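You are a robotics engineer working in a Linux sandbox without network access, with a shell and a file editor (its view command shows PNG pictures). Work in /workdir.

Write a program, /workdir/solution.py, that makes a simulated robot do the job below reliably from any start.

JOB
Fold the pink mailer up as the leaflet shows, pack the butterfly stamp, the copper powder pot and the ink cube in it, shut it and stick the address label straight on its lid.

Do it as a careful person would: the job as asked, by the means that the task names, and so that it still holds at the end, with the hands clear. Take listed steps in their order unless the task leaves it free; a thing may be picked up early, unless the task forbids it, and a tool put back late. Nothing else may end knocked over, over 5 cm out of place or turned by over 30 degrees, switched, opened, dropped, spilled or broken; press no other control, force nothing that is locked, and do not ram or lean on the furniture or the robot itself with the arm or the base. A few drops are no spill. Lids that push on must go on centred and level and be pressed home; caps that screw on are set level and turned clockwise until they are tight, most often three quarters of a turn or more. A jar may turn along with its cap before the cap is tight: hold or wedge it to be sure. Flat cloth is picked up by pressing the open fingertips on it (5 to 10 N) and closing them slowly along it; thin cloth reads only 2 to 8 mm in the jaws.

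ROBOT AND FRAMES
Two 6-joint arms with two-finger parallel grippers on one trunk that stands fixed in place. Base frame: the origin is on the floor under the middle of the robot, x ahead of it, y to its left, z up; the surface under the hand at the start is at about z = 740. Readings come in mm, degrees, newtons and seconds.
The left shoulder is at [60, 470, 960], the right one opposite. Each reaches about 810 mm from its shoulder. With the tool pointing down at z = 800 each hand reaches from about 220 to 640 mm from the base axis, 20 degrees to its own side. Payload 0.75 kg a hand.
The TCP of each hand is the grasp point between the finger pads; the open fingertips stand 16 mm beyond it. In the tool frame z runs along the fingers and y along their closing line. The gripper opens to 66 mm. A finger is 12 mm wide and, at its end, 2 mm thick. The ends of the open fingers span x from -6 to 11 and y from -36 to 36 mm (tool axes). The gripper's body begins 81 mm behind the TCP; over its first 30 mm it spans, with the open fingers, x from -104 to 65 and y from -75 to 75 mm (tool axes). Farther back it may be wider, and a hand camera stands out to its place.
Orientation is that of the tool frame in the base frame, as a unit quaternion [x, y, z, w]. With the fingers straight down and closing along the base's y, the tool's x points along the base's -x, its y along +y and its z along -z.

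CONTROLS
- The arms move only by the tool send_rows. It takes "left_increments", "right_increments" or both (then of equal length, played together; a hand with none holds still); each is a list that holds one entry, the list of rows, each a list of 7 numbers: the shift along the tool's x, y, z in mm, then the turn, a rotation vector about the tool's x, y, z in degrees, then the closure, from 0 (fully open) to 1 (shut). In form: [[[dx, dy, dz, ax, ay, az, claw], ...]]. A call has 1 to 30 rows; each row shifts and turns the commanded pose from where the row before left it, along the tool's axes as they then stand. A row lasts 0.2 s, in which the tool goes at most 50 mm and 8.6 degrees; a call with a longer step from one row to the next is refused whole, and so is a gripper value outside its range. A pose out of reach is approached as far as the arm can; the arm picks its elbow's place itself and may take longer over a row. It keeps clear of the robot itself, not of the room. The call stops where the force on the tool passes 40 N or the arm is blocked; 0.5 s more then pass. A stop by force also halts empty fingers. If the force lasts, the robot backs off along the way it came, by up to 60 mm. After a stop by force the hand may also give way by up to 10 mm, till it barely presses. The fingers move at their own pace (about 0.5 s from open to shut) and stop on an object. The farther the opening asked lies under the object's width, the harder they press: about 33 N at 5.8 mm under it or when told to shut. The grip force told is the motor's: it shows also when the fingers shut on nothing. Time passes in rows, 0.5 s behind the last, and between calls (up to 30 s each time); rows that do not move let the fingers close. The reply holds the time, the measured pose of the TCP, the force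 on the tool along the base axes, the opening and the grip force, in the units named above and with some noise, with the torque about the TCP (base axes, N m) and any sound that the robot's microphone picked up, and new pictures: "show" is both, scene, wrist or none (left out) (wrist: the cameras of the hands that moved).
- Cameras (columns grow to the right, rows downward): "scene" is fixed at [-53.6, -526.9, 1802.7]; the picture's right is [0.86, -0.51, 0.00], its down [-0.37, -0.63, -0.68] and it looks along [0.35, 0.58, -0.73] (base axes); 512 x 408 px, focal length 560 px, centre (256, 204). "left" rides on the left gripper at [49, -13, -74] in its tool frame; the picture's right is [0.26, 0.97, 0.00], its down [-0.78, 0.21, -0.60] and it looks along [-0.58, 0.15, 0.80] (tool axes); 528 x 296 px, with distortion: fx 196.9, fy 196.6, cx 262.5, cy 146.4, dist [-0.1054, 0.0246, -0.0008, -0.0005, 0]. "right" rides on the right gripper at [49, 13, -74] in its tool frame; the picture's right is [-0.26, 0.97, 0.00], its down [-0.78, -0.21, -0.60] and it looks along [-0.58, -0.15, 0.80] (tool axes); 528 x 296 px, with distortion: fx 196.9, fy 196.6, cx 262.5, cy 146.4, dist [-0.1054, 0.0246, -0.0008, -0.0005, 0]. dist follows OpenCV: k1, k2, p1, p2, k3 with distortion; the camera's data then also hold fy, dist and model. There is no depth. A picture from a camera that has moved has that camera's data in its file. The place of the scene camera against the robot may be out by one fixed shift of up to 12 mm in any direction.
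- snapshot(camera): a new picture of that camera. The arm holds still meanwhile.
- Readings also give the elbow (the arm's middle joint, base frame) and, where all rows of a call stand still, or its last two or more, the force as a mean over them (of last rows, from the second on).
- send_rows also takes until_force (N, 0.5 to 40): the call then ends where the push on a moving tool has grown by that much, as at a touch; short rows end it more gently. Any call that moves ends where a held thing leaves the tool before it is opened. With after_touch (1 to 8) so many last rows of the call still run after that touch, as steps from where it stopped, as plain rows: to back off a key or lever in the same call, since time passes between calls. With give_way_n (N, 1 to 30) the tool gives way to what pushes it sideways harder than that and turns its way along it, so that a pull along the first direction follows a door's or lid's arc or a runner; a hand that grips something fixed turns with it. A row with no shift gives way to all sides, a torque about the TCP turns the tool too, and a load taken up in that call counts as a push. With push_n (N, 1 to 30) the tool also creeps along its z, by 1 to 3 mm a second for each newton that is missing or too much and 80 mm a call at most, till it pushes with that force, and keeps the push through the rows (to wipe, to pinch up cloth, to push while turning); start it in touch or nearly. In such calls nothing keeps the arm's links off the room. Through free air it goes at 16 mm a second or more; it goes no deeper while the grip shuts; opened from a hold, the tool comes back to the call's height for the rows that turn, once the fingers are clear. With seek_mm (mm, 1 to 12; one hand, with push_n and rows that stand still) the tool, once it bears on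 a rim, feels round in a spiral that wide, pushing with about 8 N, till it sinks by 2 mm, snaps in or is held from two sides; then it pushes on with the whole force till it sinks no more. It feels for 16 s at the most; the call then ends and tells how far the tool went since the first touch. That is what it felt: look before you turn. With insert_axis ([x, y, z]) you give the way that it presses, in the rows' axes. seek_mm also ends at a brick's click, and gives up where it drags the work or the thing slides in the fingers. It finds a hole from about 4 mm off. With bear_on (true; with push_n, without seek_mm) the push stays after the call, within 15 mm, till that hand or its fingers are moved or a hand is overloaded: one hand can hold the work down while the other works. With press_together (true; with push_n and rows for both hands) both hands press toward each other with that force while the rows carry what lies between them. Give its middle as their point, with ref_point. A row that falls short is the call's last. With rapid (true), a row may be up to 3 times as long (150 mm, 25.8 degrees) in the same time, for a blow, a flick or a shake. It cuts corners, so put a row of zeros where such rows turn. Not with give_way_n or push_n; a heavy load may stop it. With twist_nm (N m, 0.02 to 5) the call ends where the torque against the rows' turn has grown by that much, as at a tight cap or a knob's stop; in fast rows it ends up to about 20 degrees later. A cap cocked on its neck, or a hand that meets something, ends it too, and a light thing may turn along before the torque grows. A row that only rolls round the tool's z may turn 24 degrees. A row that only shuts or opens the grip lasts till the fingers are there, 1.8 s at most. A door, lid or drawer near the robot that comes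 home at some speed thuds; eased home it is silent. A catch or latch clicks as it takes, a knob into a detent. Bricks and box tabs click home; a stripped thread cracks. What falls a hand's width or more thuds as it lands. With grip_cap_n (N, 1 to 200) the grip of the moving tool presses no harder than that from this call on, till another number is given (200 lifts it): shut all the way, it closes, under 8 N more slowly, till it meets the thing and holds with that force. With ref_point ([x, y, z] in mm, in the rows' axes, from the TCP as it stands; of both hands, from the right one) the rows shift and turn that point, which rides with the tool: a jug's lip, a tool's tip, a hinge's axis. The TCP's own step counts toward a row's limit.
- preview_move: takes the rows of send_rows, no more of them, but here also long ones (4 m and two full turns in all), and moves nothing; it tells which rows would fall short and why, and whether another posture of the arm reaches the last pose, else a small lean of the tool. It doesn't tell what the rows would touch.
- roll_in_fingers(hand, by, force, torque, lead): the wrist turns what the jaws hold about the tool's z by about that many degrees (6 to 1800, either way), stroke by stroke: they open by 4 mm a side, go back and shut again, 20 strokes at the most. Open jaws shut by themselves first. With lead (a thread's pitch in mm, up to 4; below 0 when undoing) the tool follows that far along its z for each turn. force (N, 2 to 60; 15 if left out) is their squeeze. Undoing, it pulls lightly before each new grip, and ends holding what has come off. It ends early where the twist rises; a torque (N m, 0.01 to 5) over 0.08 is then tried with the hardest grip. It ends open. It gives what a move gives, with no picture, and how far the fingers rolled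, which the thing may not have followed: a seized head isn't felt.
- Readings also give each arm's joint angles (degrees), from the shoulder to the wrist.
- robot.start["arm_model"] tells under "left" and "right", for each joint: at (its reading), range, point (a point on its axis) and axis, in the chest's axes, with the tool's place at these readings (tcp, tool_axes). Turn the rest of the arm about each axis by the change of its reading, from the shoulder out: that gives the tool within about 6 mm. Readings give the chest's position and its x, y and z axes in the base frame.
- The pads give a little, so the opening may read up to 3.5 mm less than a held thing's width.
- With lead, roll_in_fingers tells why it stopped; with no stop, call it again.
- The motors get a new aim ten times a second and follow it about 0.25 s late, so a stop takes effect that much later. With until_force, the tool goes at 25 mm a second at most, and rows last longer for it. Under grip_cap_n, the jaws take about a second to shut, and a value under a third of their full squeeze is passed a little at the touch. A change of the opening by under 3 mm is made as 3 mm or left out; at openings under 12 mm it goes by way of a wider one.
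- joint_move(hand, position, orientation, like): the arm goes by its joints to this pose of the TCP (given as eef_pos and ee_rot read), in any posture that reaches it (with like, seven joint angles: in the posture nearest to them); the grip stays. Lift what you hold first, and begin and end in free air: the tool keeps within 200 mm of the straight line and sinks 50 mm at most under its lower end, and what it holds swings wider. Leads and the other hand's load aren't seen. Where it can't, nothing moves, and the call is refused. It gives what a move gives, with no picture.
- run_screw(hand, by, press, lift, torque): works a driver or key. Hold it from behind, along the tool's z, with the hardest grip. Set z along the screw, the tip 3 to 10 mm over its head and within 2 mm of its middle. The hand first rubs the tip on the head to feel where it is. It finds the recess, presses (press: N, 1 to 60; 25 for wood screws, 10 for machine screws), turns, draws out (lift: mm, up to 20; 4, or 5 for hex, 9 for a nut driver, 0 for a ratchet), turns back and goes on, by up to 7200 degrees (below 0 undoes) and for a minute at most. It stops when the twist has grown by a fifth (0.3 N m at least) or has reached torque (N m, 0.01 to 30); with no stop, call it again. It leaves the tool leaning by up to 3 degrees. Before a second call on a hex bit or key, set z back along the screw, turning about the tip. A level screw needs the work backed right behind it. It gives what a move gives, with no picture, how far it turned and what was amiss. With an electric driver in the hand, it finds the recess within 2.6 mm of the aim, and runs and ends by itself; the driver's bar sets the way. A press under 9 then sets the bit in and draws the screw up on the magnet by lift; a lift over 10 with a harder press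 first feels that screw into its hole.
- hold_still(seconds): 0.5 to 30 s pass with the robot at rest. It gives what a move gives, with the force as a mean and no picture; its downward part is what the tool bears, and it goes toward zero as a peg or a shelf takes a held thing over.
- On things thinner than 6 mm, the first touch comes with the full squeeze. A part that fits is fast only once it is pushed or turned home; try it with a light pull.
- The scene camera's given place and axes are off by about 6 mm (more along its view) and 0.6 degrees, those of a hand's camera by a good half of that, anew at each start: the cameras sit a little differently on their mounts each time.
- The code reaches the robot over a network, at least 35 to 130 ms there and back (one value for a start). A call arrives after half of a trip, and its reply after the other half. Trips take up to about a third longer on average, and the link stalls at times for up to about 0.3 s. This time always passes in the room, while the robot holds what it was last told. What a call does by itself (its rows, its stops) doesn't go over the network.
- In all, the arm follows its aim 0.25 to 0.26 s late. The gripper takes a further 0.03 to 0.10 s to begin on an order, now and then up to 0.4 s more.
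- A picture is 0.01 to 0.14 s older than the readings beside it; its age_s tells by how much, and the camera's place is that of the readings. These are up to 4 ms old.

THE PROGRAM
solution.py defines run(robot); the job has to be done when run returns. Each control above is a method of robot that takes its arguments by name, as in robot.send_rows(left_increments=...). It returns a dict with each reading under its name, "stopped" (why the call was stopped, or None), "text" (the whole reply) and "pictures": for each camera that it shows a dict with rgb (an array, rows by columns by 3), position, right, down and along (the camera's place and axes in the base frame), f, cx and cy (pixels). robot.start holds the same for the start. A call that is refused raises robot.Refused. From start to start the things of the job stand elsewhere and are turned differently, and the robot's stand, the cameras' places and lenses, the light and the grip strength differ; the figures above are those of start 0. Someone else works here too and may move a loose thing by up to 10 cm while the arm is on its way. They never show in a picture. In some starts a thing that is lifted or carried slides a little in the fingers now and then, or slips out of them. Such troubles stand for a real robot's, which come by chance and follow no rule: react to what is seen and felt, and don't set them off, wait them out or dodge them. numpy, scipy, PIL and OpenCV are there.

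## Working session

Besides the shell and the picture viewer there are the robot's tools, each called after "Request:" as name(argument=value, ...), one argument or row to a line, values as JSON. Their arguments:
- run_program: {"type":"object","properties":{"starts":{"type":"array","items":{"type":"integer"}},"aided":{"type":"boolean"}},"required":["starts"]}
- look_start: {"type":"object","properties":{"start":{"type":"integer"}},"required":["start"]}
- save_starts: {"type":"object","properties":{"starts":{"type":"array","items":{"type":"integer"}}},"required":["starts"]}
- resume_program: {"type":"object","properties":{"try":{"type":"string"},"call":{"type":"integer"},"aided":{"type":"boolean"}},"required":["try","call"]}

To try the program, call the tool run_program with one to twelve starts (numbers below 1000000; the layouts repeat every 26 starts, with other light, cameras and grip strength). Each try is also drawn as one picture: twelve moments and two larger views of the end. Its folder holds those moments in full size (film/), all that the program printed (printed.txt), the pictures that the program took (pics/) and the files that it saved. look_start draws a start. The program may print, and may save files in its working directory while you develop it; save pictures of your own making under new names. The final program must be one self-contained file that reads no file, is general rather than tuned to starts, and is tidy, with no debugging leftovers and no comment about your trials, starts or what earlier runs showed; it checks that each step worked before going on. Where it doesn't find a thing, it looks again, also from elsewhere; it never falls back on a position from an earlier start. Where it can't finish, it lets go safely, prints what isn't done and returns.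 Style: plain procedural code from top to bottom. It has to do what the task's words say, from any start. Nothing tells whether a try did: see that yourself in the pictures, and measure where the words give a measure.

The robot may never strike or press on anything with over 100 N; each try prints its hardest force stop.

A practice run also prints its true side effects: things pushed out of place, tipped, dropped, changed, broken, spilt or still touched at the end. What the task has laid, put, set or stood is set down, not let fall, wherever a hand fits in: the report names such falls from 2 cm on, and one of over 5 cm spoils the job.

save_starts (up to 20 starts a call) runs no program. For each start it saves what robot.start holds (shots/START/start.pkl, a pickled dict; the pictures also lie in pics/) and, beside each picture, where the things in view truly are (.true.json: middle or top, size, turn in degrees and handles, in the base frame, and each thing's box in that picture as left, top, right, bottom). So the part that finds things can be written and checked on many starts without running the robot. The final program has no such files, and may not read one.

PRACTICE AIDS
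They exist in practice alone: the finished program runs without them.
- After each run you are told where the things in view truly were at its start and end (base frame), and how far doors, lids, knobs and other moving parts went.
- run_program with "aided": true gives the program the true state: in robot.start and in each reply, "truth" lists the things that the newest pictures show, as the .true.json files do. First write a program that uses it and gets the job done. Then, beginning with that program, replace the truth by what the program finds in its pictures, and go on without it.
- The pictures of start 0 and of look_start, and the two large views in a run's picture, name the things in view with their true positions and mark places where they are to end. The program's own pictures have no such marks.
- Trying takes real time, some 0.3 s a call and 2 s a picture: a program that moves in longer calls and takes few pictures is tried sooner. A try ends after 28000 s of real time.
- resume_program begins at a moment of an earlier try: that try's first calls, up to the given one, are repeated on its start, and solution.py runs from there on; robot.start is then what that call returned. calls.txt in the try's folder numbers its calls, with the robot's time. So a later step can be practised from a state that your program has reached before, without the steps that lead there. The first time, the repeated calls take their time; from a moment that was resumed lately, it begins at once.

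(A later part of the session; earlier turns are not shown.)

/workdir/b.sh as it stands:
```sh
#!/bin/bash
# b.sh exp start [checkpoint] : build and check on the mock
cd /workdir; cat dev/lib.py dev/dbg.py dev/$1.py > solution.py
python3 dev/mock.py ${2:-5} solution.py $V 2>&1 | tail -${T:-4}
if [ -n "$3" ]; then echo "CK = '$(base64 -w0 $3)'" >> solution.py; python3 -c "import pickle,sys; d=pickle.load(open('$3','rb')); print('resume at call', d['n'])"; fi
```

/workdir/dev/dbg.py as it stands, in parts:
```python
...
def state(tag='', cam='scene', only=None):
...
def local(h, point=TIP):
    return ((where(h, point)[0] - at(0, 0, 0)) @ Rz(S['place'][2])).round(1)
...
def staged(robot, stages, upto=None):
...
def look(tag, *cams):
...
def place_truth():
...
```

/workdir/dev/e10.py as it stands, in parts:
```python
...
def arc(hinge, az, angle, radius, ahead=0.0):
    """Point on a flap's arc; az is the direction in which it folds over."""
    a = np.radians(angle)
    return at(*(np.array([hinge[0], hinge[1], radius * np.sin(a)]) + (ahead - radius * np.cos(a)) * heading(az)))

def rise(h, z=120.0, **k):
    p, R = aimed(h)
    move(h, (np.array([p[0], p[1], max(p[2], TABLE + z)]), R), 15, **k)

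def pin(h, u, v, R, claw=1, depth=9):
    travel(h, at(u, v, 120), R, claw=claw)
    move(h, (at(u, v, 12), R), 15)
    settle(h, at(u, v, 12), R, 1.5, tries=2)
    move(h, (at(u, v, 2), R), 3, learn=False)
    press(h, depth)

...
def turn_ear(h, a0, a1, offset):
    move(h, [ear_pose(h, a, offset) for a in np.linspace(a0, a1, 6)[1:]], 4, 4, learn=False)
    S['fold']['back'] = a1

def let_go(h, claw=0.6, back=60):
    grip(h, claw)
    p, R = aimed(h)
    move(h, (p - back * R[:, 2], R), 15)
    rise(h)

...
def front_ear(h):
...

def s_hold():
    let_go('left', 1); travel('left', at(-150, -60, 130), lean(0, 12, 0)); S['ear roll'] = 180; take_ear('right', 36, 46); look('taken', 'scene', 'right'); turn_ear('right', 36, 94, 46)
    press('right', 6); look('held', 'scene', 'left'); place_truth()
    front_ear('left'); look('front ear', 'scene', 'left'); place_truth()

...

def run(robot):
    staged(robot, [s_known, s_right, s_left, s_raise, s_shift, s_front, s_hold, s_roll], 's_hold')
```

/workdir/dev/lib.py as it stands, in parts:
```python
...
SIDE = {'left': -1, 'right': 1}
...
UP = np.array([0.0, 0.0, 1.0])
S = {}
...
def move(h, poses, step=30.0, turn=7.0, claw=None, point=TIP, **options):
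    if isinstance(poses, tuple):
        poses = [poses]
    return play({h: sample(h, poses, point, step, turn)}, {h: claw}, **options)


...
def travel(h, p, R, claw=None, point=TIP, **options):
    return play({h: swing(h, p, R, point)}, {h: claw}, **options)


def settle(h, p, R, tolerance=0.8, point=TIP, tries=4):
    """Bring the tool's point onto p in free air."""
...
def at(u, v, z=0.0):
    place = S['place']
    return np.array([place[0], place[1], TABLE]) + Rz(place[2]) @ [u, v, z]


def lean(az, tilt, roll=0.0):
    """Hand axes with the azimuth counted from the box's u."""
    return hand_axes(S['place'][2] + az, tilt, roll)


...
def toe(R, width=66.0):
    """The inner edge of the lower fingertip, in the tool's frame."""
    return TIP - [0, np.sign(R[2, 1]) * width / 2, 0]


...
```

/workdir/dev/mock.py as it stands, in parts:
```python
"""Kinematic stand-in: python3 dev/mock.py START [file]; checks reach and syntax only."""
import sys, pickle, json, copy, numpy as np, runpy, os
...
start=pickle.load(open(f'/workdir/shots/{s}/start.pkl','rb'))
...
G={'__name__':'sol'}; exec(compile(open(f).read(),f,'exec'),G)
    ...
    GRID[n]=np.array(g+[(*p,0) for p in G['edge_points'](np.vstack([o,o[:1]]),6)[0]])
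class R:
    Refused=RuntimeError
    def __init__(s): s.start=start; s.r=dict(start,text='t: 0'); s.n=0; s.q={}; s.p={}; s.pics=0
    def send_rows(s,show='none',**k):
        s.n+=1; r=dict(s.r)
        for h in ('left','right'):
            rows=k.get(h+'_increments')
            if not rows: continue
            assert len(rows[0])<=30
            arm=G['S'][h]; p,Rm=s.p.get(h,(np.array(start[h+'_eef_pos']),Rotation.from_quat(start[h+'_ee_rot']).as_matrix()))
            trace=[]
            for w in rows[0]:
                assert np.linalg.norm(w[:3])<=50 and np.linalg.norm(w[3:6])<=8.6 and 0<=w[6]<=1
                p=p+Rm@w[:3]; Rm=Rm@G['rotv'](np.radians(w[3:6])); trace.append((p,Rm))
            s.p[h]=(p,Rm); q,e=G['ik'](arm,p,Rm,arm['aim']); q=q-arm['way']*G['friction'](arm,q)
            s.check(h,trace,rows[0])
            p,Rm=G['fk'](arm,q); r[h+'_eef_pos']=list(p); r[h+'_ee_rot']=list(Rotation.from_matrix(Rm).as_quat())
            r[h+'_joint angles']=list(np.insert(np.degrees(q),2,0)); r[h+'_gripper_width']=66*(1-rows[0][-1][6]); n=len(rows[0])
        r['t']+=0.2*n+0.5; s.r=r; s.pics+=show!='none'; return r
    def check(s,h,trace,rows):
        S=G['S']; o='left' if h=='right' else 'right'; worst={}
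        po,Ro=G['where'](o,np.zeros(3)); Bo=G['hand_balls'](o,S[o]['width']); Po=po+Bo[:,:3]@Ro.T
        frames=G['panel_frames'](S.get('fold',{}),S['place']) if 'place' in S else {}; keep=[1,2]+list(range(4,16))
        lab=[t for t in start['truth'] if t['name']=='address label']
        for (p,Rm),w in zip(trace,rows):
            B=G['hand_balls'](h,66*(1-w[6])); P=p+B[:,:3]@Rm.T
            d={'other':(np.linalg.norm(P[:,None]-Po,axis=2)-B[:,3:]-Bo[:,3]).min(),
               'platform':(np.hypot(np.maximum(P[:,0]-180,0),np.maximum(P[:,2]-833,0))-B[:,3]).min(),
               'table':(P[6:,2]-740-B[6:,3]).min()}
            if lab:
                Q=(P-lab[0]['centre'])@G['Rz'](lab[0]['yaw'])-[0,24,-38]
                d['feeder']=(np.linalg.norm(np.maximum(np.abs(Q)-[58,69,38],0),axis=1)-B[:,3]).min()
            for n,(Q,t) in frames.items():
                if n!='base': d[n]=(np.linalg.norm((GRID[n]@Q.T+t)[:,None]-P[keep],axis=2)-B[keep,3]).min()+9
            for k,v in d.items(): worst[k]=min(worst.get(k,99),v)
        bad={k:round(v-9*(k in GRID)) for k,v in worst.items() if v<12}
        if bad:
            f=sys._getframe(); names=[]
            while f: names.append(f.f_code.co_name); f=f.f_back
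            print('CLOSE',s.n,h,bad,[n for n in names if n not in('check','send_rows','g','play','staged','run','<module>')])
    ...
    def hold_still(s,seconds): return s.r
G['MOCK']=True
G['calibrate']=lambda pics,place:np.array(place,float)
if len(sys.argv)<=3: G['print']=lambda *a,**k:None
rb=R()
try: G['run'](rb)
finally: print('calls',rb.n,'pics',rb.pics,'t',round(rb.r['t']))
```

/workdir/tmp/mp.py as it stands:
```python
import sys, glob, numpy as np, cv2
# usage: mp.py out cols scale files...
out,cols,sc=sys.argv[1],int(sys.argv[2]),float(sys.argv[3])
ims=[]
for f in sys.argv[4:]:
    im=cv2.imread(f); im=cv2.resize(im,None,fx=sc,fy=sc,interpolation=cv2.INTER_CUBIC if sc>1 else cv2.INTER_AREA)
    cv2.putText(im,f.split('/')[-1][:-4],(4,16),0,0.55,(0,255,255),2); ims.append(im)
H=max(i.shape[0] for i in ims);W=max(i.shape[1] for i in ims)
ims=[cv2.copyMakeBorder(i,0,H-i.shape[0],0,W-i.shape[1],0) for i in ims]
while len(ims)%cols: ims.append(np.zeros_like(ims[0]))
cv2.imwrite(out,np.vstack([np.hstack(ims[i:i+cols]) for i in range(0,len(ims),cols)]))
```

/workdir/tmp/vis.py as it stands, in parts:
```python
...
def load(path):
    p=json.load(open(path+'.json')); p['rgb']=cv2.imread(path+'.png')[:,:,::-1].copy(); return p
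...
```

```bash
cd /workdir && ls runs | tail -5 && tail -c 300 solution.py | head -c 100; grep -c '' solution.py
```

```text
022_start5
023_start5
024_start5
025_start5
026_start5
AAAABlYWpYAQAAjAV0dXJuc5RqWgEAAF2UKEc/6euFHrhR7Ec/hHrhR64Ue0c/4uFHrhR64WVqXAEAAF2UKEdAgHAAAAAAAEdAVY830
```

Request:
resume_program(
  try="024_start5",
  call=94,
  aided=true,
)

```text
start 5: the program ran to its end; ended at 297 s after 55 calls; force stops 0; side effects: kit box right back ear is still touched; picture: runs/027_start5/film.png
truly, at the start (base frame, mm): pink mailer middle [389.0, 17.0, 741.0], turned -90.0 degrees; butterfly stamp middle [602.0, 315.0, 752.0], turned -46.0 degrees; pink mailer inside top [393.0, 17.0, 743.0], turned -90.0 degrees; copper powder pot middle [434.0, 269.0, 758.0], turned 44.0 degrees; ink cube middle [339.0, 267.0, 750.0], turned 86.0 degrees; address label middle [443.0, -284.0, 815.0], turned -119.0 degrees; pink mailer left inner wall middle [388.0, 190.0, 741.0], turned to 0.0 degrees (shut 90.0, open 0.0); pink mailer left wall top middle [388.0, 161.0, 741.0], turned to -0.0 degrees (shut 90.0, open 0.0); pink mailer left outer wall middle [388.0, 132.0, 741.0], turned to -0.0 degrees (shut 90.0, open 0.0); pink mailer left back ear middle [465.0, 124.0, 741.0], turned to 0.0 degrees (shut 90.0, open 0.0); pink mailer left front ear middle [312.0, 123.0, 741.0], turned to -0.0 degrees (shut 90.0, open 0.0); pink mailer front wall middle [311.0, 16.0, 741.0], turned to 0.0 degrees (shut 90.0, open 0.0); pink mailer right front ear middle [313.0, -91.0, 741.0], turned to -0.0 degrees (shut 90.0, open 0.0); pink mailer left lid wing middle [543.0, 114.0, 741.0], turned to 0.0 degrees (shut 90.0, open 0.0); pink mailer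 right outer wall middle [390.0, -98.0, 741.0], turned to -0.0 degrees (shut 90.0, open 0.0); pink mailer right wall top middle [390.0, -128.0, 741.0], turned to -0.0 degrees (shut 90.0, open 0.0)
truly, at the end (base frame, mm): pink mailer middle [362.0, -7.0, 742.0], turned -72.0 degrees; butterfly stamp middle [602.0, 315.0, 752.0], turned -46.0 degrees; pink mailer inside top [366.0, -5.0, 744.0], turned -72.0 degrees; copper powder pot middle [439.0, 278.0, 758.0], turned 45.0 degrees; ink cube middle [339.0, 267.0, 750.0], turned 86.0 degrees; address label middle [443.0, -284.0, 815.0], turned -119.0 degrees; pink mailer right back ear middle [415.0, -79.0, 766.0], turned to 91.1 degrees (shut 90.0, open 0.0); pink mailer right outer wall middle [397.0, -116.0, 742.0], turned to 0.7 degrees (shut 90.0, open 0.0); pink mailer right inner wall middle [407.0, -146.0, 769.0], turned to 83.4 degrees (shut 90.0, open 0.0); pink mailer right wall top middle [406.0, -145.0, 743.0], turned to 9.8 degrees (shut 90.0, open 0.0); pink mailer right lid wing middle [436.0, -85.0, 846.0], turned to 0.0 degrees (shut 90.0, open 0.0); pink mailer right front ear middle [337.0, -127.0, 765.0], turned to 0.8 degrees (shut 90.0, open 0.0); pink mailer back wall middle [410.0, 8.0, 769.0], turned to 92.8 degrees (shut 90.0, open 0.0); pink mailer lid middle [407.0, 7.0, 845.0], turned to -0.3 degrees (shut 90.0, open 0.0); pink mailer front wall middle [304.0, -25.0, 766.0], turned to 68.2 degrees (shut 90.0, open 0.0); pink mailer left lid wing middle [377.0, 99.0, 846.0], turned to 0.0 degrees (shut 90.0, open 0.0)
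truly, parts that move: pink mailer left inner wall turns from 90 (shut) to 0 (open) degrees: 0 at the start, 0 to 83.5 on the way, 83.4 at the end; pink mailer left wall top turns from 90 (shut) to 0 (open) degrees: -0 at the start, -0 to 9.8 on the way, 9.8 at the end; pink mailer left outer wall turns from 90 (shut) to 0 (open) degrees: -0 at the start, -0 to 1.1 on the way, 0.4 at the end; pink mailer left back ear turns from 90 (shut) to 0 (open) degrees: 0 at the start, 0 to 89.7 on the way, 89.7 at the end; pink mailer left front ear turns from 90 (shut) to 0 (open) degrees: -0 at the start, -1.3 to 0.8 on the way, -1.3 at the end; pink mailer front wall turns from 90 (shut) to 0 (open) degrees: 0 at the start, 0 to 125.9 on the way, 68.2 at the end; pink mailer right front ear turns from 90 (shut) to 0 (open) degrees: -0 at the start, -0 to 0.8 on the way, 0.8 at the end; pink mailer left lid wing turns from 90 (shut) to 0 (open) degrees: 0 at the start, 0 to 0 on the way, 0 at the end
[222s] rocked [-25.2  99.6  28.1] [396.0, 6.0, 755.0] y-89.0 t14 B=36 Lbe=90 Rbe=88 Lin=84 Rin=84
[229s] under [396.0, 6.0, 755.0] y-89.0 t14 F=1 B=36 Lbe=90 Rfe=1 Rbe=88 Lfe=1
[242s] pinned [ 4.7 15.7  7.9] [2.2, -4.8, 12.5] [396.0, 4.0, 744.0] y-89.0 t3 F=12 B=36 Lbe=90 Rfe=1 Rbe=88 Lout=1 Lfe=1 Rout=1 Ltop=10
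[244s] fold [ 19.2 -82.8  22.3] [399.0, 6.0, 743.0] y-89.0 t2 F=37 B=36 Lbe=90 Rfe=1 Rbe=88 Lout=1 Lfe=1 Rout=1 Ltop=10
[246s] fold [ 15.9 -54.4  36. ] [402.0, 8.0, 742.0] y-89.0 t0 F=78 B=36 Lbe=90 Rfe=1 Rbe=88 Ltop=10 Lin=84
[248s] fold [  5.9 -25.   33.8] [406.0, 10.0, 741.0] y-87.0 t0 F=120 B=36 Lbe=90 Rfe=1 Rbe=88 Ltop=10 Lin=84
[250s] fold [  1.  -12.6  31.5] [414.0, 17.0, 741.0] y-79.0 t0 F=126 B=36 Lbe=90 Rbe=88 Rfe=1 Ltop=10 Lin=84
[255s] front [411.0, 10.0, 741.0] y-75.0 t0 B=36 F=69 Lbe=90 Rbe=88 Rfe=1 Ltop=10 Lin=84 Rin=84 Lfe=-1
[260s] pulled [368.0, -9.0, 741.0] y-74.0 t0 F=68 B=35 Lbe=90 Rbe=88 Lfe=-1 Rfe=1 Ltop=10 Lin=84 Rin=84
== s_front done, call 124
 width 2.0 None
[279s] taken [364.0, -10.0, 743.0] y-75.0 t1 Rbe=89 Rin=83 B=35 Rfe=1 Lin=83 F=68 Ltop=10 Rtop=10
[284s] held [363.0, -6.0, 743.0] y-72.0 t1 Rbe=91 Rout=1 Rin=83 Rtop=10 Rfe=1 B=92 F=68 Lin=83
 width 0.0
[292s]  ear [363.0, -7.0, 742.0] y-72.0 t1 Rbe=91 Rout=1 Lfe=-1 Rin=83 Rtop=10 Rfe=1 B=93 Lin=83 F=68
[297s] front ear [362.0, -7.0, 742.0] y-72.0 t0 Rbe=91 Rout=1 Rin=83 Rtop=10 Rfe=1 B=93 F=68 Lfe=-1
== s_hold done, call 149
```

View /workdir/runs/027_start5/film.png

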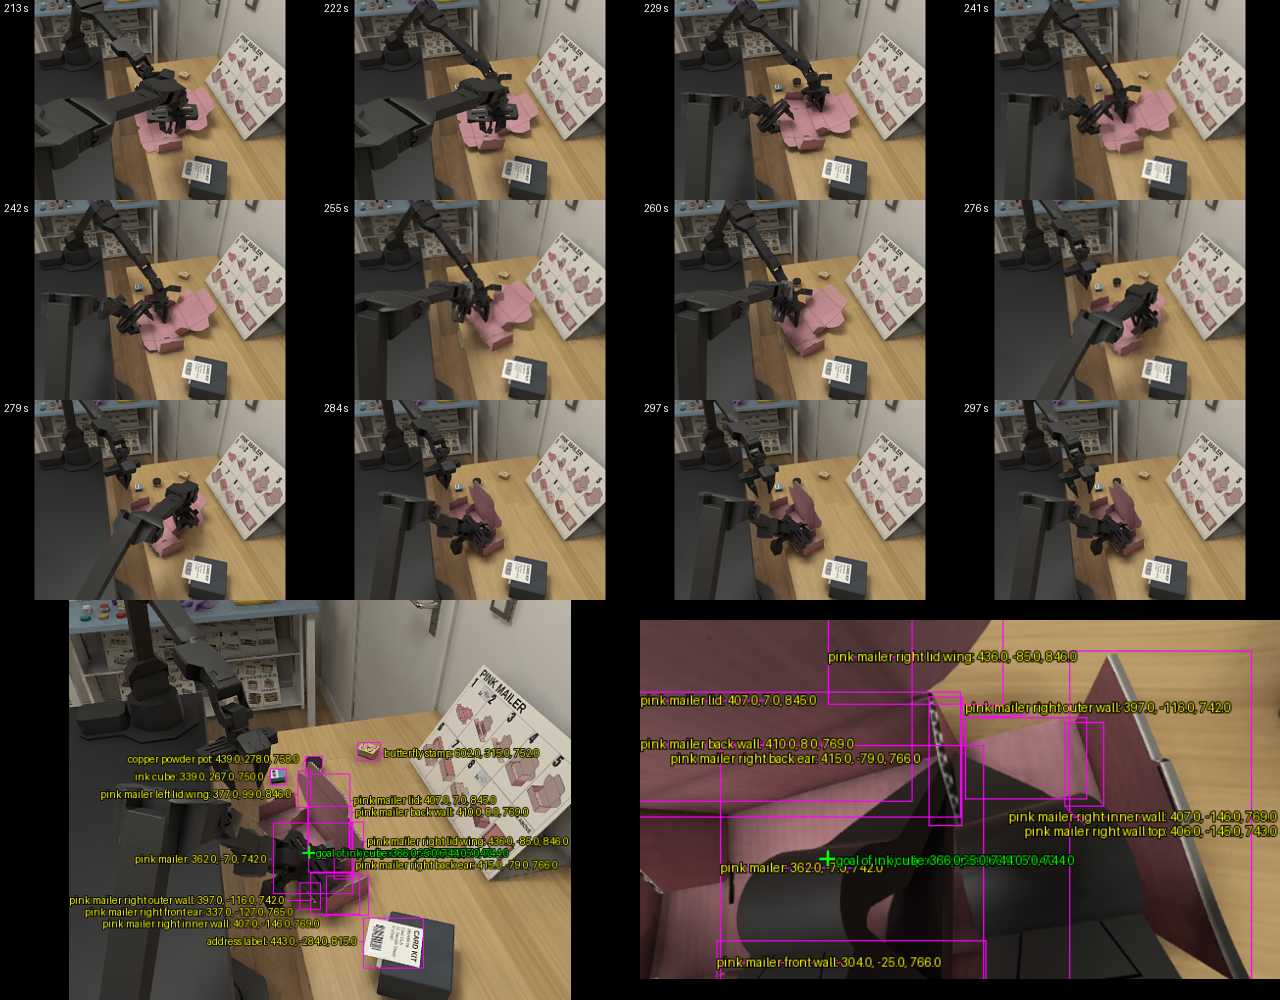

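```bash
cd /workdir && ls runs/027_start5 runs/027_start5/pics | head -80; cat runs/027_start5/calls.txt | sed -n 95,150p | cut -c1-100
```

```text
runs/027_start5:
calls.txt
ck_s_front.pkl
ck_s_hold.pkl
film
film.png
pics
printed.txt
solution.py

runs/027_start5/pics:
125_left.json
125_left.png
129_scene.json
129_scene.png
130_left.json
130_left.png
133_scene.json
133_scene.png
134_right.json
134_right.png
140_scene.json
140_scene.png
141_right.json
141_right.png
143_right.json
143_right.png
145_right.json
145_right.png
147_right.json
147_right.png
149_right.json
149_right.png
153_scene.json
153_scene.png
154_right.json
154_right.png
156_scene.json
156_scene.png
157_right.json
157_right.png
168_scene.json
168_scene.png
169_right.json
169_right.png
172_scene.json
172_scene.png
173_left.json
173_left.png
179_left.json
179_left.png
182_scene.json
182_scene.png
183_left.json
183_left.png
95 216.7 s send_rows
96 219.3 s send_rows
97 222.2 s send_rows
98 222.3 s snapshot
99 222.4 s snapshot
100 224.8 s send_rows
101 229.2 s send_rows
102 229.2 s snapshot
103 229.3 s snapshot
104 231.7 s send_rows
105 234.5 s send_rows
106 239.3 s send_rows
107 241.5 s send_rows
108 241.5 s snapshot
109 241.6 s snapshot
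110 243.8 s send_rows
111 243.8 s snapshot
112 245.8 s send_rows
113 245.9 s snapshot
114 248.4 s send_rows
115 248.5 s snapshot
116 250.1 s send_rows
117 250.1 s snapshot
118 253.1 s send_rows
119 255.3 s send_rows
120 255.3 s snapshot
121 255.4 s snapshot
122 259.6 s send_rows
123 259.7 s snapshot
124 259.7 s snapshot
125 260.7 s send_rows
126 262.9 s send_rows
127 265.5 s send_rows
128 269.9 s send_rows
129 273.2 s send_rows
130 275.8 s send_rows
131 276.8 s send_rows
132 277.8 s send_rows
133 278.9 s send_rows
134 279.0 s snapshot
135 279.1 s snapshot
136 283.1 s send_rows
137 284.0 s send_rows
138 284.1 s snapshot
139 284.2 s snapshot
140 286.1 s send_rows
141 287.7 s send_rows
142 288.9 s send_rows
143 291.1 s send_rows
144 292.1 s send_rows
145 292.2 s snapshot
146 293.8 s send_rows
147 296.6 s send_rows
148 296.6 s snapshot
149 296.7 s snapshot
```

```bash
cd /workdir && P=runs/027_start5/pics; python3 tmp/mp.py tmp/m.png 3 1 $P/141_right.png $P/143_right.png $P/145_right.png $P/147_right.png $P/149_right.png $P/157_right.png $P/173_left.png $P/179_left.png $P/183_left.png
```

```text
(no output)
```

View /workdir/tmp/m.png

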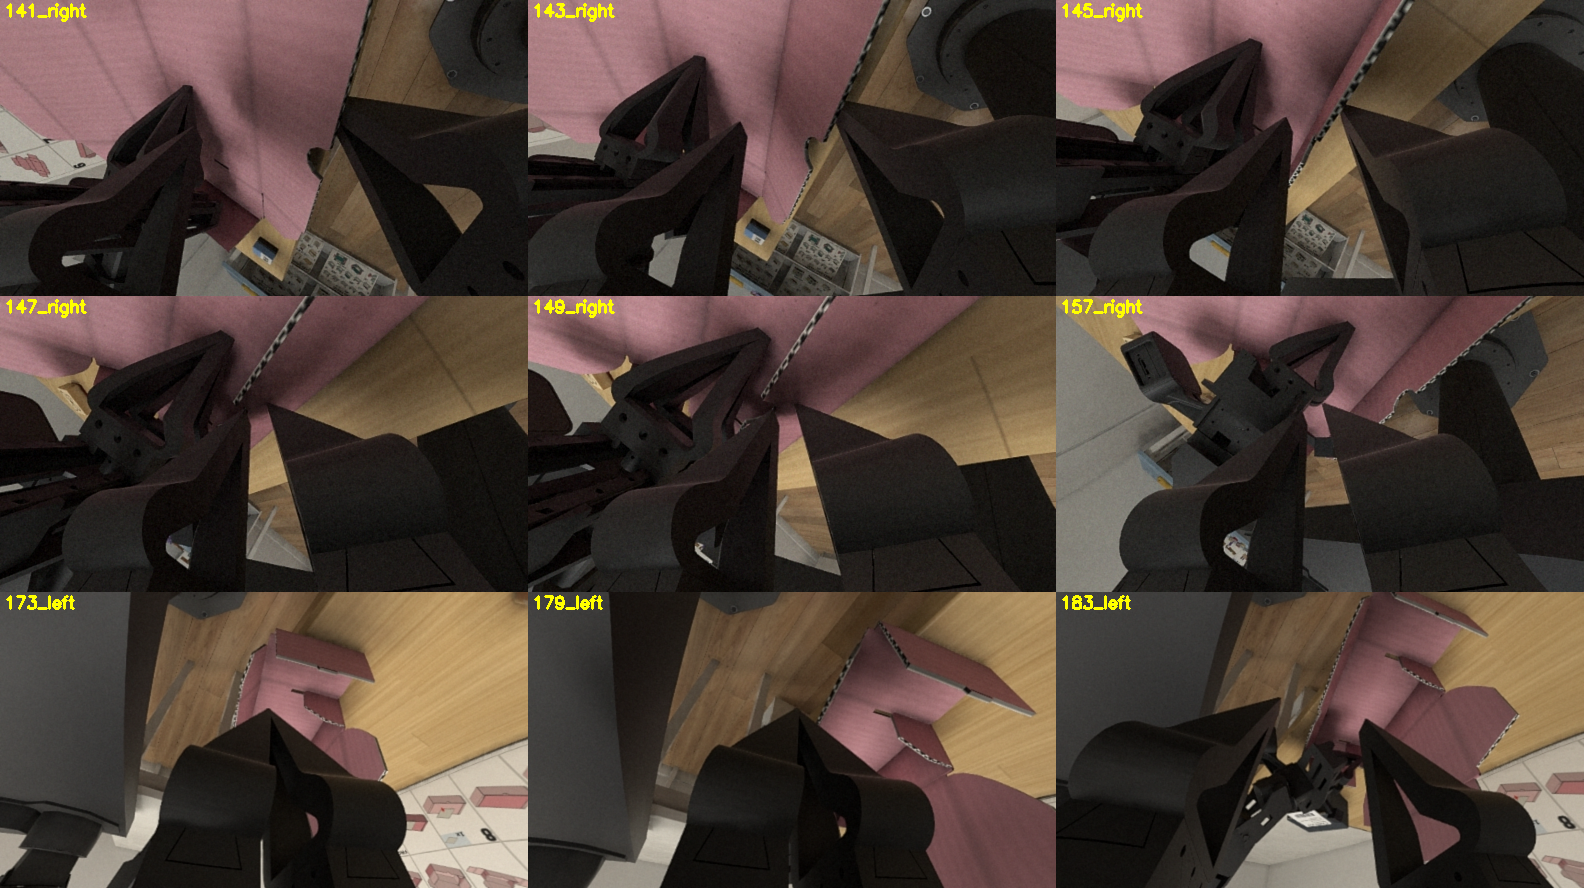

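```bash
cd /workdir && python3 -c "
import cv2,numpy as np
P='runs/027_start5/pics/'
o=[]
for n in ('145','147','149'):
    im=cv2.imread(P+n+'_right.png')[0:200,60:360].astype(np.float32)/255
    im=(im**0.55*255).astype(np.uint8)
    o.append(cv2.resize(im,None,fx=2,fy=2,interpolation=cv2.INTER_CUBIC))
cv2.imwrite('tmp/m.png',np.hstack(o))
"; cat runs/027_start5/pics/147_right.json | head -30
```

```text
{"position": [376.4, -68.2, 846.8], "right": [-0.6951, -0.5436, -0.4703], "down": [-0.6989, 0.358, 0.6191], "along": [-0.1682, 0.7591, -0.6288], "f": 196.9, "cx": 262.5, "cy": 146.4, "fy": 196.6, "dist": [-0.1054, 0.0246, -0.0008, -0.0005, 0], "model": "radial", "age_s": 0.073}
```

View /workdir/tmp/m.png

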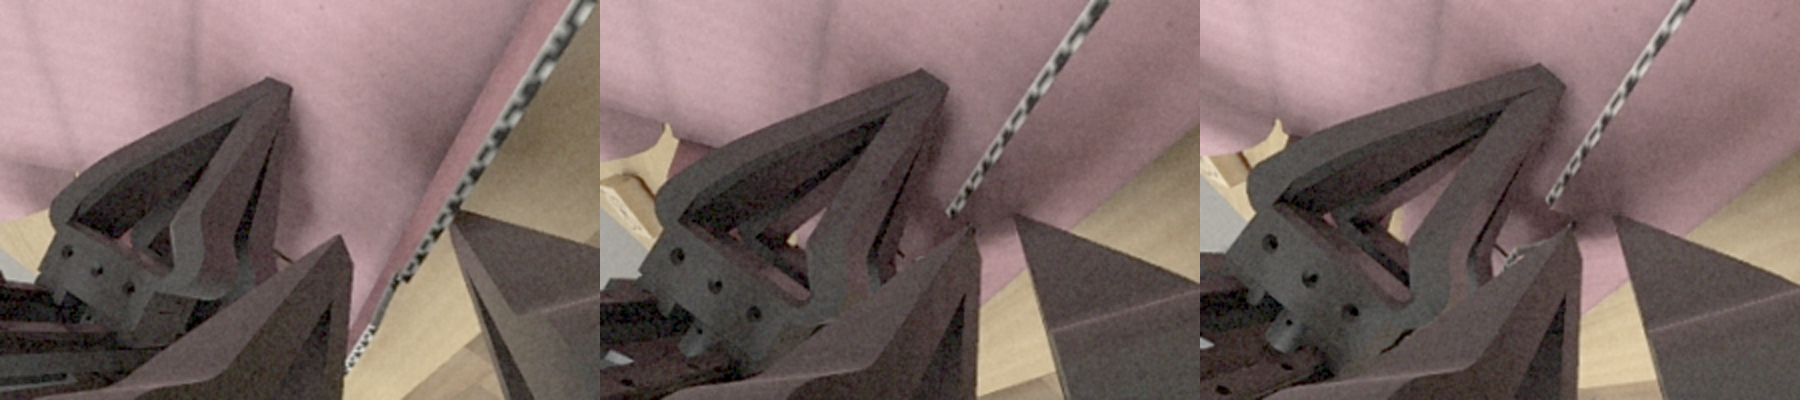

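```bash
cd /workdir
python3 - <<'E'
s=open('dev/e10.py').read()
s=s[:s.index('def run(robot)')]
s+='''
def s_x():
    for k in range(3):
        turn_ear('right', 94, 40, 46); turn_ear('right', 40, 94, 46)
    look('cycled', 'scene', 'right')
    turn_ear('right', 94, 55, 46); let_go('right'); look('free', 'scene', 'right')

def run(robot):
    staged(robot, [s_known, s_right, s_left, s_raise, s_shift, s_front, s_hold, s_x])
'''
open('dev/e11.py','w').write(s)
E
./b.sh e11 5 runs/027_start5/ck_s_hold.pkl
```

```text
CLOSE 107 right {'lid': -22, 'tuck': -25, 'right wing': -20} ['move', 'turn_ear', 's_x']
CLOSE 108 right {'table': 11, 'front': 1, 'right front ear': 3} ['move', 'turn_ear', 's_x']
CLOSE 109 right {'lid': -14, 'tuck': -18, 'right wing': -13} ['move', 'turn_ear', 's_x']
calls 112 pics 41 t 303
resume at call 149
```

Request:
resume_program(
  try="027_start5",
  call=149,
  aided=true,
)

```text
start 5: the program ran to its end; ended at 326 s after 14 calls; force stops 0; side effects: none; picture: runs/028_start5/film.png
truly, at the start (base frame, mm): pink mailer middle [389.0, 17.0, 741.0], turned -90.0 degrees; butterfly stamp middle [602.0, 315.0, 752.0], turned -46.0 degrees; pink mailer inside top [393.0, 17.0, 743.0], turned -90.0 degrees; copper powder pot middle [434.0, 269.0, 758.0], turned 44.0 degrees; ink cube middle [339.0, 267.0, 750.0], turned 86.0 degrees; address label middle [443.0, -284.0, 815.0], turned -119.0 degrees; pink mailer left inner wall middle [388.0, 190.0, 741.0], turned to 0.0 degrees (shut 90.0, open 0.0); pink mailer left wall top middle [388.0, 161.0, 741.0], turned to -0.0 degrees (shut 90.0, open 0.0); pink mailer left outer wall middle [388.0, 132.0, 741.0], turned to -0.0 degrees (shut 90.0, open 0.0);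 pink mailer left back ear middle [465.0, 124.0, 741.0], turned to 0.0 degrees (shut 90.0, open 0.0); pink mailer left front ear middle [312.0, 123.0, 741.0], turned to -0.0 degrees (shut 90.0, open 0.0); pink mailer front wall middle [311.0, 16.0, 741.0], turned to 0.0 degrees (shut 90.0, open 0.0); pink mailer right front ear middle [313.0, -91.0, 741.0], turned to -0.0 degrees (shut 90.0, open 0.0); pink mailer left lid wing middle [543.0, 114.0, 741.0], turned to 0.0 degrees (shut 90.0, open 0.0); pink mailer right outer wall middle [390.0, -98.0, 741.0], turned to -0.0 degrees (shut 90.0, open 0.0); pink mailer right wall top middle [390.0, -128.0, 741.0], turned to -0.0 degrees (shut 90.0, open 0.0)
truly, at the end (base frame, mm): pink mailer middle [360.0, -7.0, 741.0], turned -73.0 degrees; butterfly stamp middle [602.0, 315.0, 752.0], turned -46.0 degrees; pink mailer inside top [364.0, -6.0, 743.0], turned -73.0 degrees; ink cube middle [339.0, 267.0, 750.0], turned 86.0 degrees; address label middle [443.0, -284.0, 815.0], turned -119.0 degrees; pink mailer right lid wing middle [502.0, -63.0, 821.0], turned to 0.0 degrees (shut 90.0, open 0.0); pink mailer right back ear middle [434.0, -73.0, 775.0], turned to 89.0 degrees (shut 90.0, open 0.0); pink mailer right inner wall middle [404.0, -146.0, 769.0], turned to 83.3 degrees (shut 90.0, open 0.0); pink mailer lid middle [473.0, 28.0, 820.0], turned to -0.3 degrees (shut 90.0, open 0.0); pink mailer right outer wall middle [395.0, -117.0, 742.0], turned to 0.9 degrees (shut 90.0, open 0.0); pink mailer back wall middle [426.0, 14.0, 762.0], turned to 50.1 degrees (shut 90.0, open 0.0); pink mailer right front ear middle [335.0, -127.0, 765.0], turned to 0.8 degrees (shut 90.0, open 0.0); pink mailer right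 wall top middle [404.0, -145.0, 743.0], turned to 9.8 degrees (shut 90.0, open 0.0); pink mailer tuck flap middle [518.0, 42.0, 876.0], turned to 0.0 degrees (shut 90.0, open 0.0); pink mailer left front ear middle [270.0, 77.0, 765.0], turned to -1.3 degrees (shut 90.0, open 0.0); pink mailer front wall middle [302.0, -25.0, 766.0], turned to 67.9 degrees (shut 90.0, open 0.0)
truly, parts that move: pink mailer left inner wall turns from 90 (shut) to 0 (open) degrees: 0 at the start, 0 to 83.5 on the way, 83.4 at the end; pink mailer left wall top turns from 90 (shut) to 0 (open) degrees: -0 at the start, -0 to 9.8 on the way, 9.8 at the end; pink mailer left outer wall turns from 90 (shut) to 0 (open) degrees: -0 at the start, -0 to 1.1 on the way, 0.5 at the end; pink mailer left back ear turns from 90 (shut) to 0 (open) degrees: 0 at the start, 0 to 89.7 on the way, 89.7 at the end; pink mailer left front ear turns from 90 (shut) to 0 (open) degrees: -0 at the start, -1.3 to -0 on the way, -1.3 at the end; pink mailer front wall turns from 90 (shut) to 0 (open) degrees: 0 at the start, 0 to 125.9 on the way, 67.9 at the end; pink mailer right front ear turns from 90 (shut) to 0 (open) degrees: -0 at the start, -0 to 0.8 on the way, 0.8 at the end; pink mailer left lid wing turns from 90 (shut) to 0 (open) degrees: 0 at the start, 0 to 0 on the way, 0 at the end
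[318s] cycled [361.0, -4.0, 742.0] y-72.0 t0 Rbe=90 Rout=1 Rin=83 Rfe=1 B=92 F=68 Lfe=-1 Rtop=10
[326s] free [360.0, -7.0, 741.0] y-73.0 t0 Rbe=89 Rin=83 Rout=1 B=50 Rfe=1 Rtop=10 Lfe=-1 F=68 Lin=83
== s_x done, call 163
```

```bash
cd /workdir
python3 - <<'E'
s=open('dev/e10.py').read()
s=s[:s.index('def s_hold')]
s+='''
def flatten_front():
    h, hinge, az = 'right', (12, -51.5), 90
    R = lean(175, 30, -90)
    travel(h, at(12, -104, 110), R, claw=1)
    move(h, (at(12, -104, 24), R), 15)
    move(h, [(at(12, -75, 30), R)] + [(arc(hinge, az, a, 40, -4) + 2 * UP, R) for a in np.linspace(90, 135, 4)], 5, learn=False); state('fold %s' % local(h), h)
    move(h, [(arc(hinge, az, a, 40, -4) + 2 * UP, R) for a in np.linspace(150, 180, 3)], 5, learn=False); state('fold %s %s' % (local(h), local('left')), h)
    move(h, [(arc(hinge, az, a, 40 + (180 - a) / 4), R) for a in np.linspace(165, 90, 6)], 8, learn=False)
    rise(h); S['fold']['front'] = 88

def s_front2():
    rise('left'); look(None, 'scene', 'left', 'right'); place_truth()
    pin('left', -8, 33, lean(0, 28, 90), depth=20); look('pinned', 'scene', 'right')
    flatten_front(); look('front', 'scene', 'right'); place_truth()
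    front_ear('right'); look('ear', 'scene', 'right'); place_truth()

def prelift(h):
    s = SIDE[h]
    az, hinge = 90 + 90 * s, (s * 88.2, -5)
    R = lean(az, 28, -90 * s)
    T = toe(R, 66)
    p = arc(hinge, az, 0, 70)
    travel(h, p + 110 * UP, R, claw=0, point=T)
    move(h, (p + 10 * UP, R), 15, point=T); settle(h, p + 10 * UP, R, 1.5, point=T, tries=2)
    move(h, [(p + UP, R), (arc(hinge, az, 0, 61, 6) + UP, R)], 2, learn=False, point=T)
    move(h, [(arc(hinge, az, a, 61 - a / 8, 6), R) for a in range(5, 71, 5)], 3, learn=False, point=T); state(' lift %s' % local(h, T), h)
    move(h, [(arc(hinge, az, 55, 58), R), (arc(hinge, az, 30, 72), R)], 5, learn=False, point=T); state(' rest', h)

def s_prelift():
    prelift('right')

def run(robot):
    staged(robot, [s_known, s_right, s_left, s_raise, s_shift, s_front, s_front2, s_prelift])
'''
open('dev/e12.py','w').write(s)
E
T=30 ./b.sh e12 5 runs/027_start5/ck_s_front.pkl
```

```text
CLOSE 83 right {'other': 10} ['steer', 's_front']
CLOSE 86 left {'front': -12, 'left front ear': -12, 'left back ear': -7} ['move', 's_front']
CLOSE 87 left {'other': 3, 'front': -13, 'left front ear': -13, 'left back ear': -5} ['move', 'rise', 's_front2']
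CLOSE 88 left {'other': -16} ['travel', 'pin', 's_front2']
CLOSE 92 left {'front': -4, 'left front ear': 0, 'left back ear': -10, 'left inner': 1} ['move', 'press', 'pin', 's_front2']
CLOSE 94 right {'platform': 7} ['move', 'flatten_front', 's_front2']
CLOSE 95 right {'platform': 11} ['move', 'flatten_front', 's_front2']
calls 106 pics 42 t 294
Traceback (most recent call last):
  File "/workdir/dev/mock.py", line 60, in <module>
    try: G['run'](rb)
         ~~~~~~~~^^^^
  File "solution.py", line 832, in run
    staged(robot, [s_known, s_right, s_left, s_raise, s_shift, s_front, s_front2, s_prelift])
    ~~~~~~^^^^^^^^^^^^^^^^^^^^^^^^^^^^^^^^^^^^^^^^^^^^^^^^^^^^^^^^^^^^^^^^^^^^^^^^^^^^^^^^^^^
  File "solution.py", line 612, in staged
    f()
    ~^^
  File "solution.py", line 829, in s_prelift
    prelift('right')
    ~~~~~~~^^^^^^^^^
  File "solution.py", line 823, in prelift
    move(h, (p + 10 * UP, R), 15, point=T); settle(h, p + 10 * UP, R, 1.5, point=T, tries=2)
    ~~~~^^^^^^^^^^^^^^^^^^^^^^^^^^^^^^^^^^
  File "solution.py", line 235, in move
    return play({h: sample(h, poses, point, step, turn)}, {h: claw}, **options)
                    ~~~~~~^^^^^^^^^^^^^^^^^^^^^^^^^^^^^
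  File "solution.py", line 153, in sample
    raise Failed('the %s hand cannot reach %s %s' % (h, np.round(ps[i]), np.degrees(q).round()))
sol.Failed: the right hand cannot reach [ 385. -158.  750.] [  37.   27.  108.   42.   34. -175.]
resume at call 124
```

```bash
cd /workdir && python3 - <<'E'
s=open('dev/mock.py').read()
s=s.replace("""Rm=Rm@G['rotv'](np.radians(w[3:6])); trace.append((p,Rm))""","""Rm=Rm@G['rotv'](np.radians(w[3:6])); trace.append((lifted(p,Rm,66*(1-w[6])),Rm))""")
s=s.replace("class R:","""def lifted(p,Rm,w):
    z=min((p+Rm@[4,k*w/2,16])[2] for k in (-1,1))
    return p+[0,0,max(0,734-z)]
class R:""")
s=s.replace("po,Ro=G['where'](o,np.zeros(3));","po,Ro=G['where'](o,np.zeros(3)); po=lifted(po,Ro,S[o]['width']);")
s=s.replace("G['MOCK']=True","""G['MOCK']=True
if os.environ.get('CKF'):
    import base64
    G['CK']=base64.b64encode(open('/workdir/'+os.environ['CKF'],'rb').read())
    d=pickle.load(open('/workdir/'+os.environ['CKF'],'rb')); start.update({k:v for k,v in d['S']['reply'].items() if k not in ('truth','text','stopped')})
    POSE={h:d['S'][h]['cmd'] for h in ('left','right')}
else: POSE={}""")
s=s.replace("rb=R()","rb=R(); rb.p.update(POSE)")
open('dev/mock.py','w').write(s)
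s=open('b.sh').read()
s=s.replace("python3 dev/mock.py","CKF=$3 python3 dev/mock.py")
open('b.sh','w').write(s)
s=open('dev/e12.py').read()
s=s.replace("    rise('left'); look(None, 'scene', 'left', 'right'); place_truth()\n","    travel('right', at(90, -100, 130), lean(175, 30, 90)); rise('left'); look(None, 'scene', 'left', 'right'); place_truth()\n    S['fold']['front'] = 68\n")
s=s.replace("R = lean(175, 30, -90)","R = lean(175, 30, 90)").replace("R = lean(az, 28, -90 * s)","R = lean(az, 28, 90 * s)")
open('dev/e12.py','w').write(s)
E
T=30 ./b.sh e12 5 runs/027_start5/ck_s_front.pkl
```

```text
CLOSE 1 right {'other': 12} ['travel', 's_front2']
CLOSE 11 right {'front': -2} ['move', 'flatten_front', 's_front2']
CLOSE 23 right {'feeder': -11} ['move', 'prelift', 's_prelift']
CLOSE 24 right {'feeder': -12} ['move', 'prelift', 's_prelift']
CLOSE 25 right {'feeder': 4} ['move', 'prelift', 's_prelift']
CLOSE 26 right {'feeder': 10} ['move', 'prelift', 's_prelift']
calls 26 pics 14 t 335
resume at call 124
```

```bash
cd /workdir && sed -i 's/R = lean(az, 28, 90 \* s)/R = lean(az, 15, 90 * s)/' dev/e12.py && T=30 ./b.sh e12 5 runs/027_start5/ck_s_front.pkl
```

```text
CLOSE 1 right {'other': 12} ['travel', 's_front2']
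CLOSE 11 right {'front': -2} ['move', 'flatten_front', 's_front2']
CLOSE 23 right {'feeder': 2} ['move', 'prelift', 's_prelift']
CLOSE 24 right {'feeder': 2} ['move', 'prelift', 's_prelift']
calls 26 pics 14 t 334
resume at call 124
```

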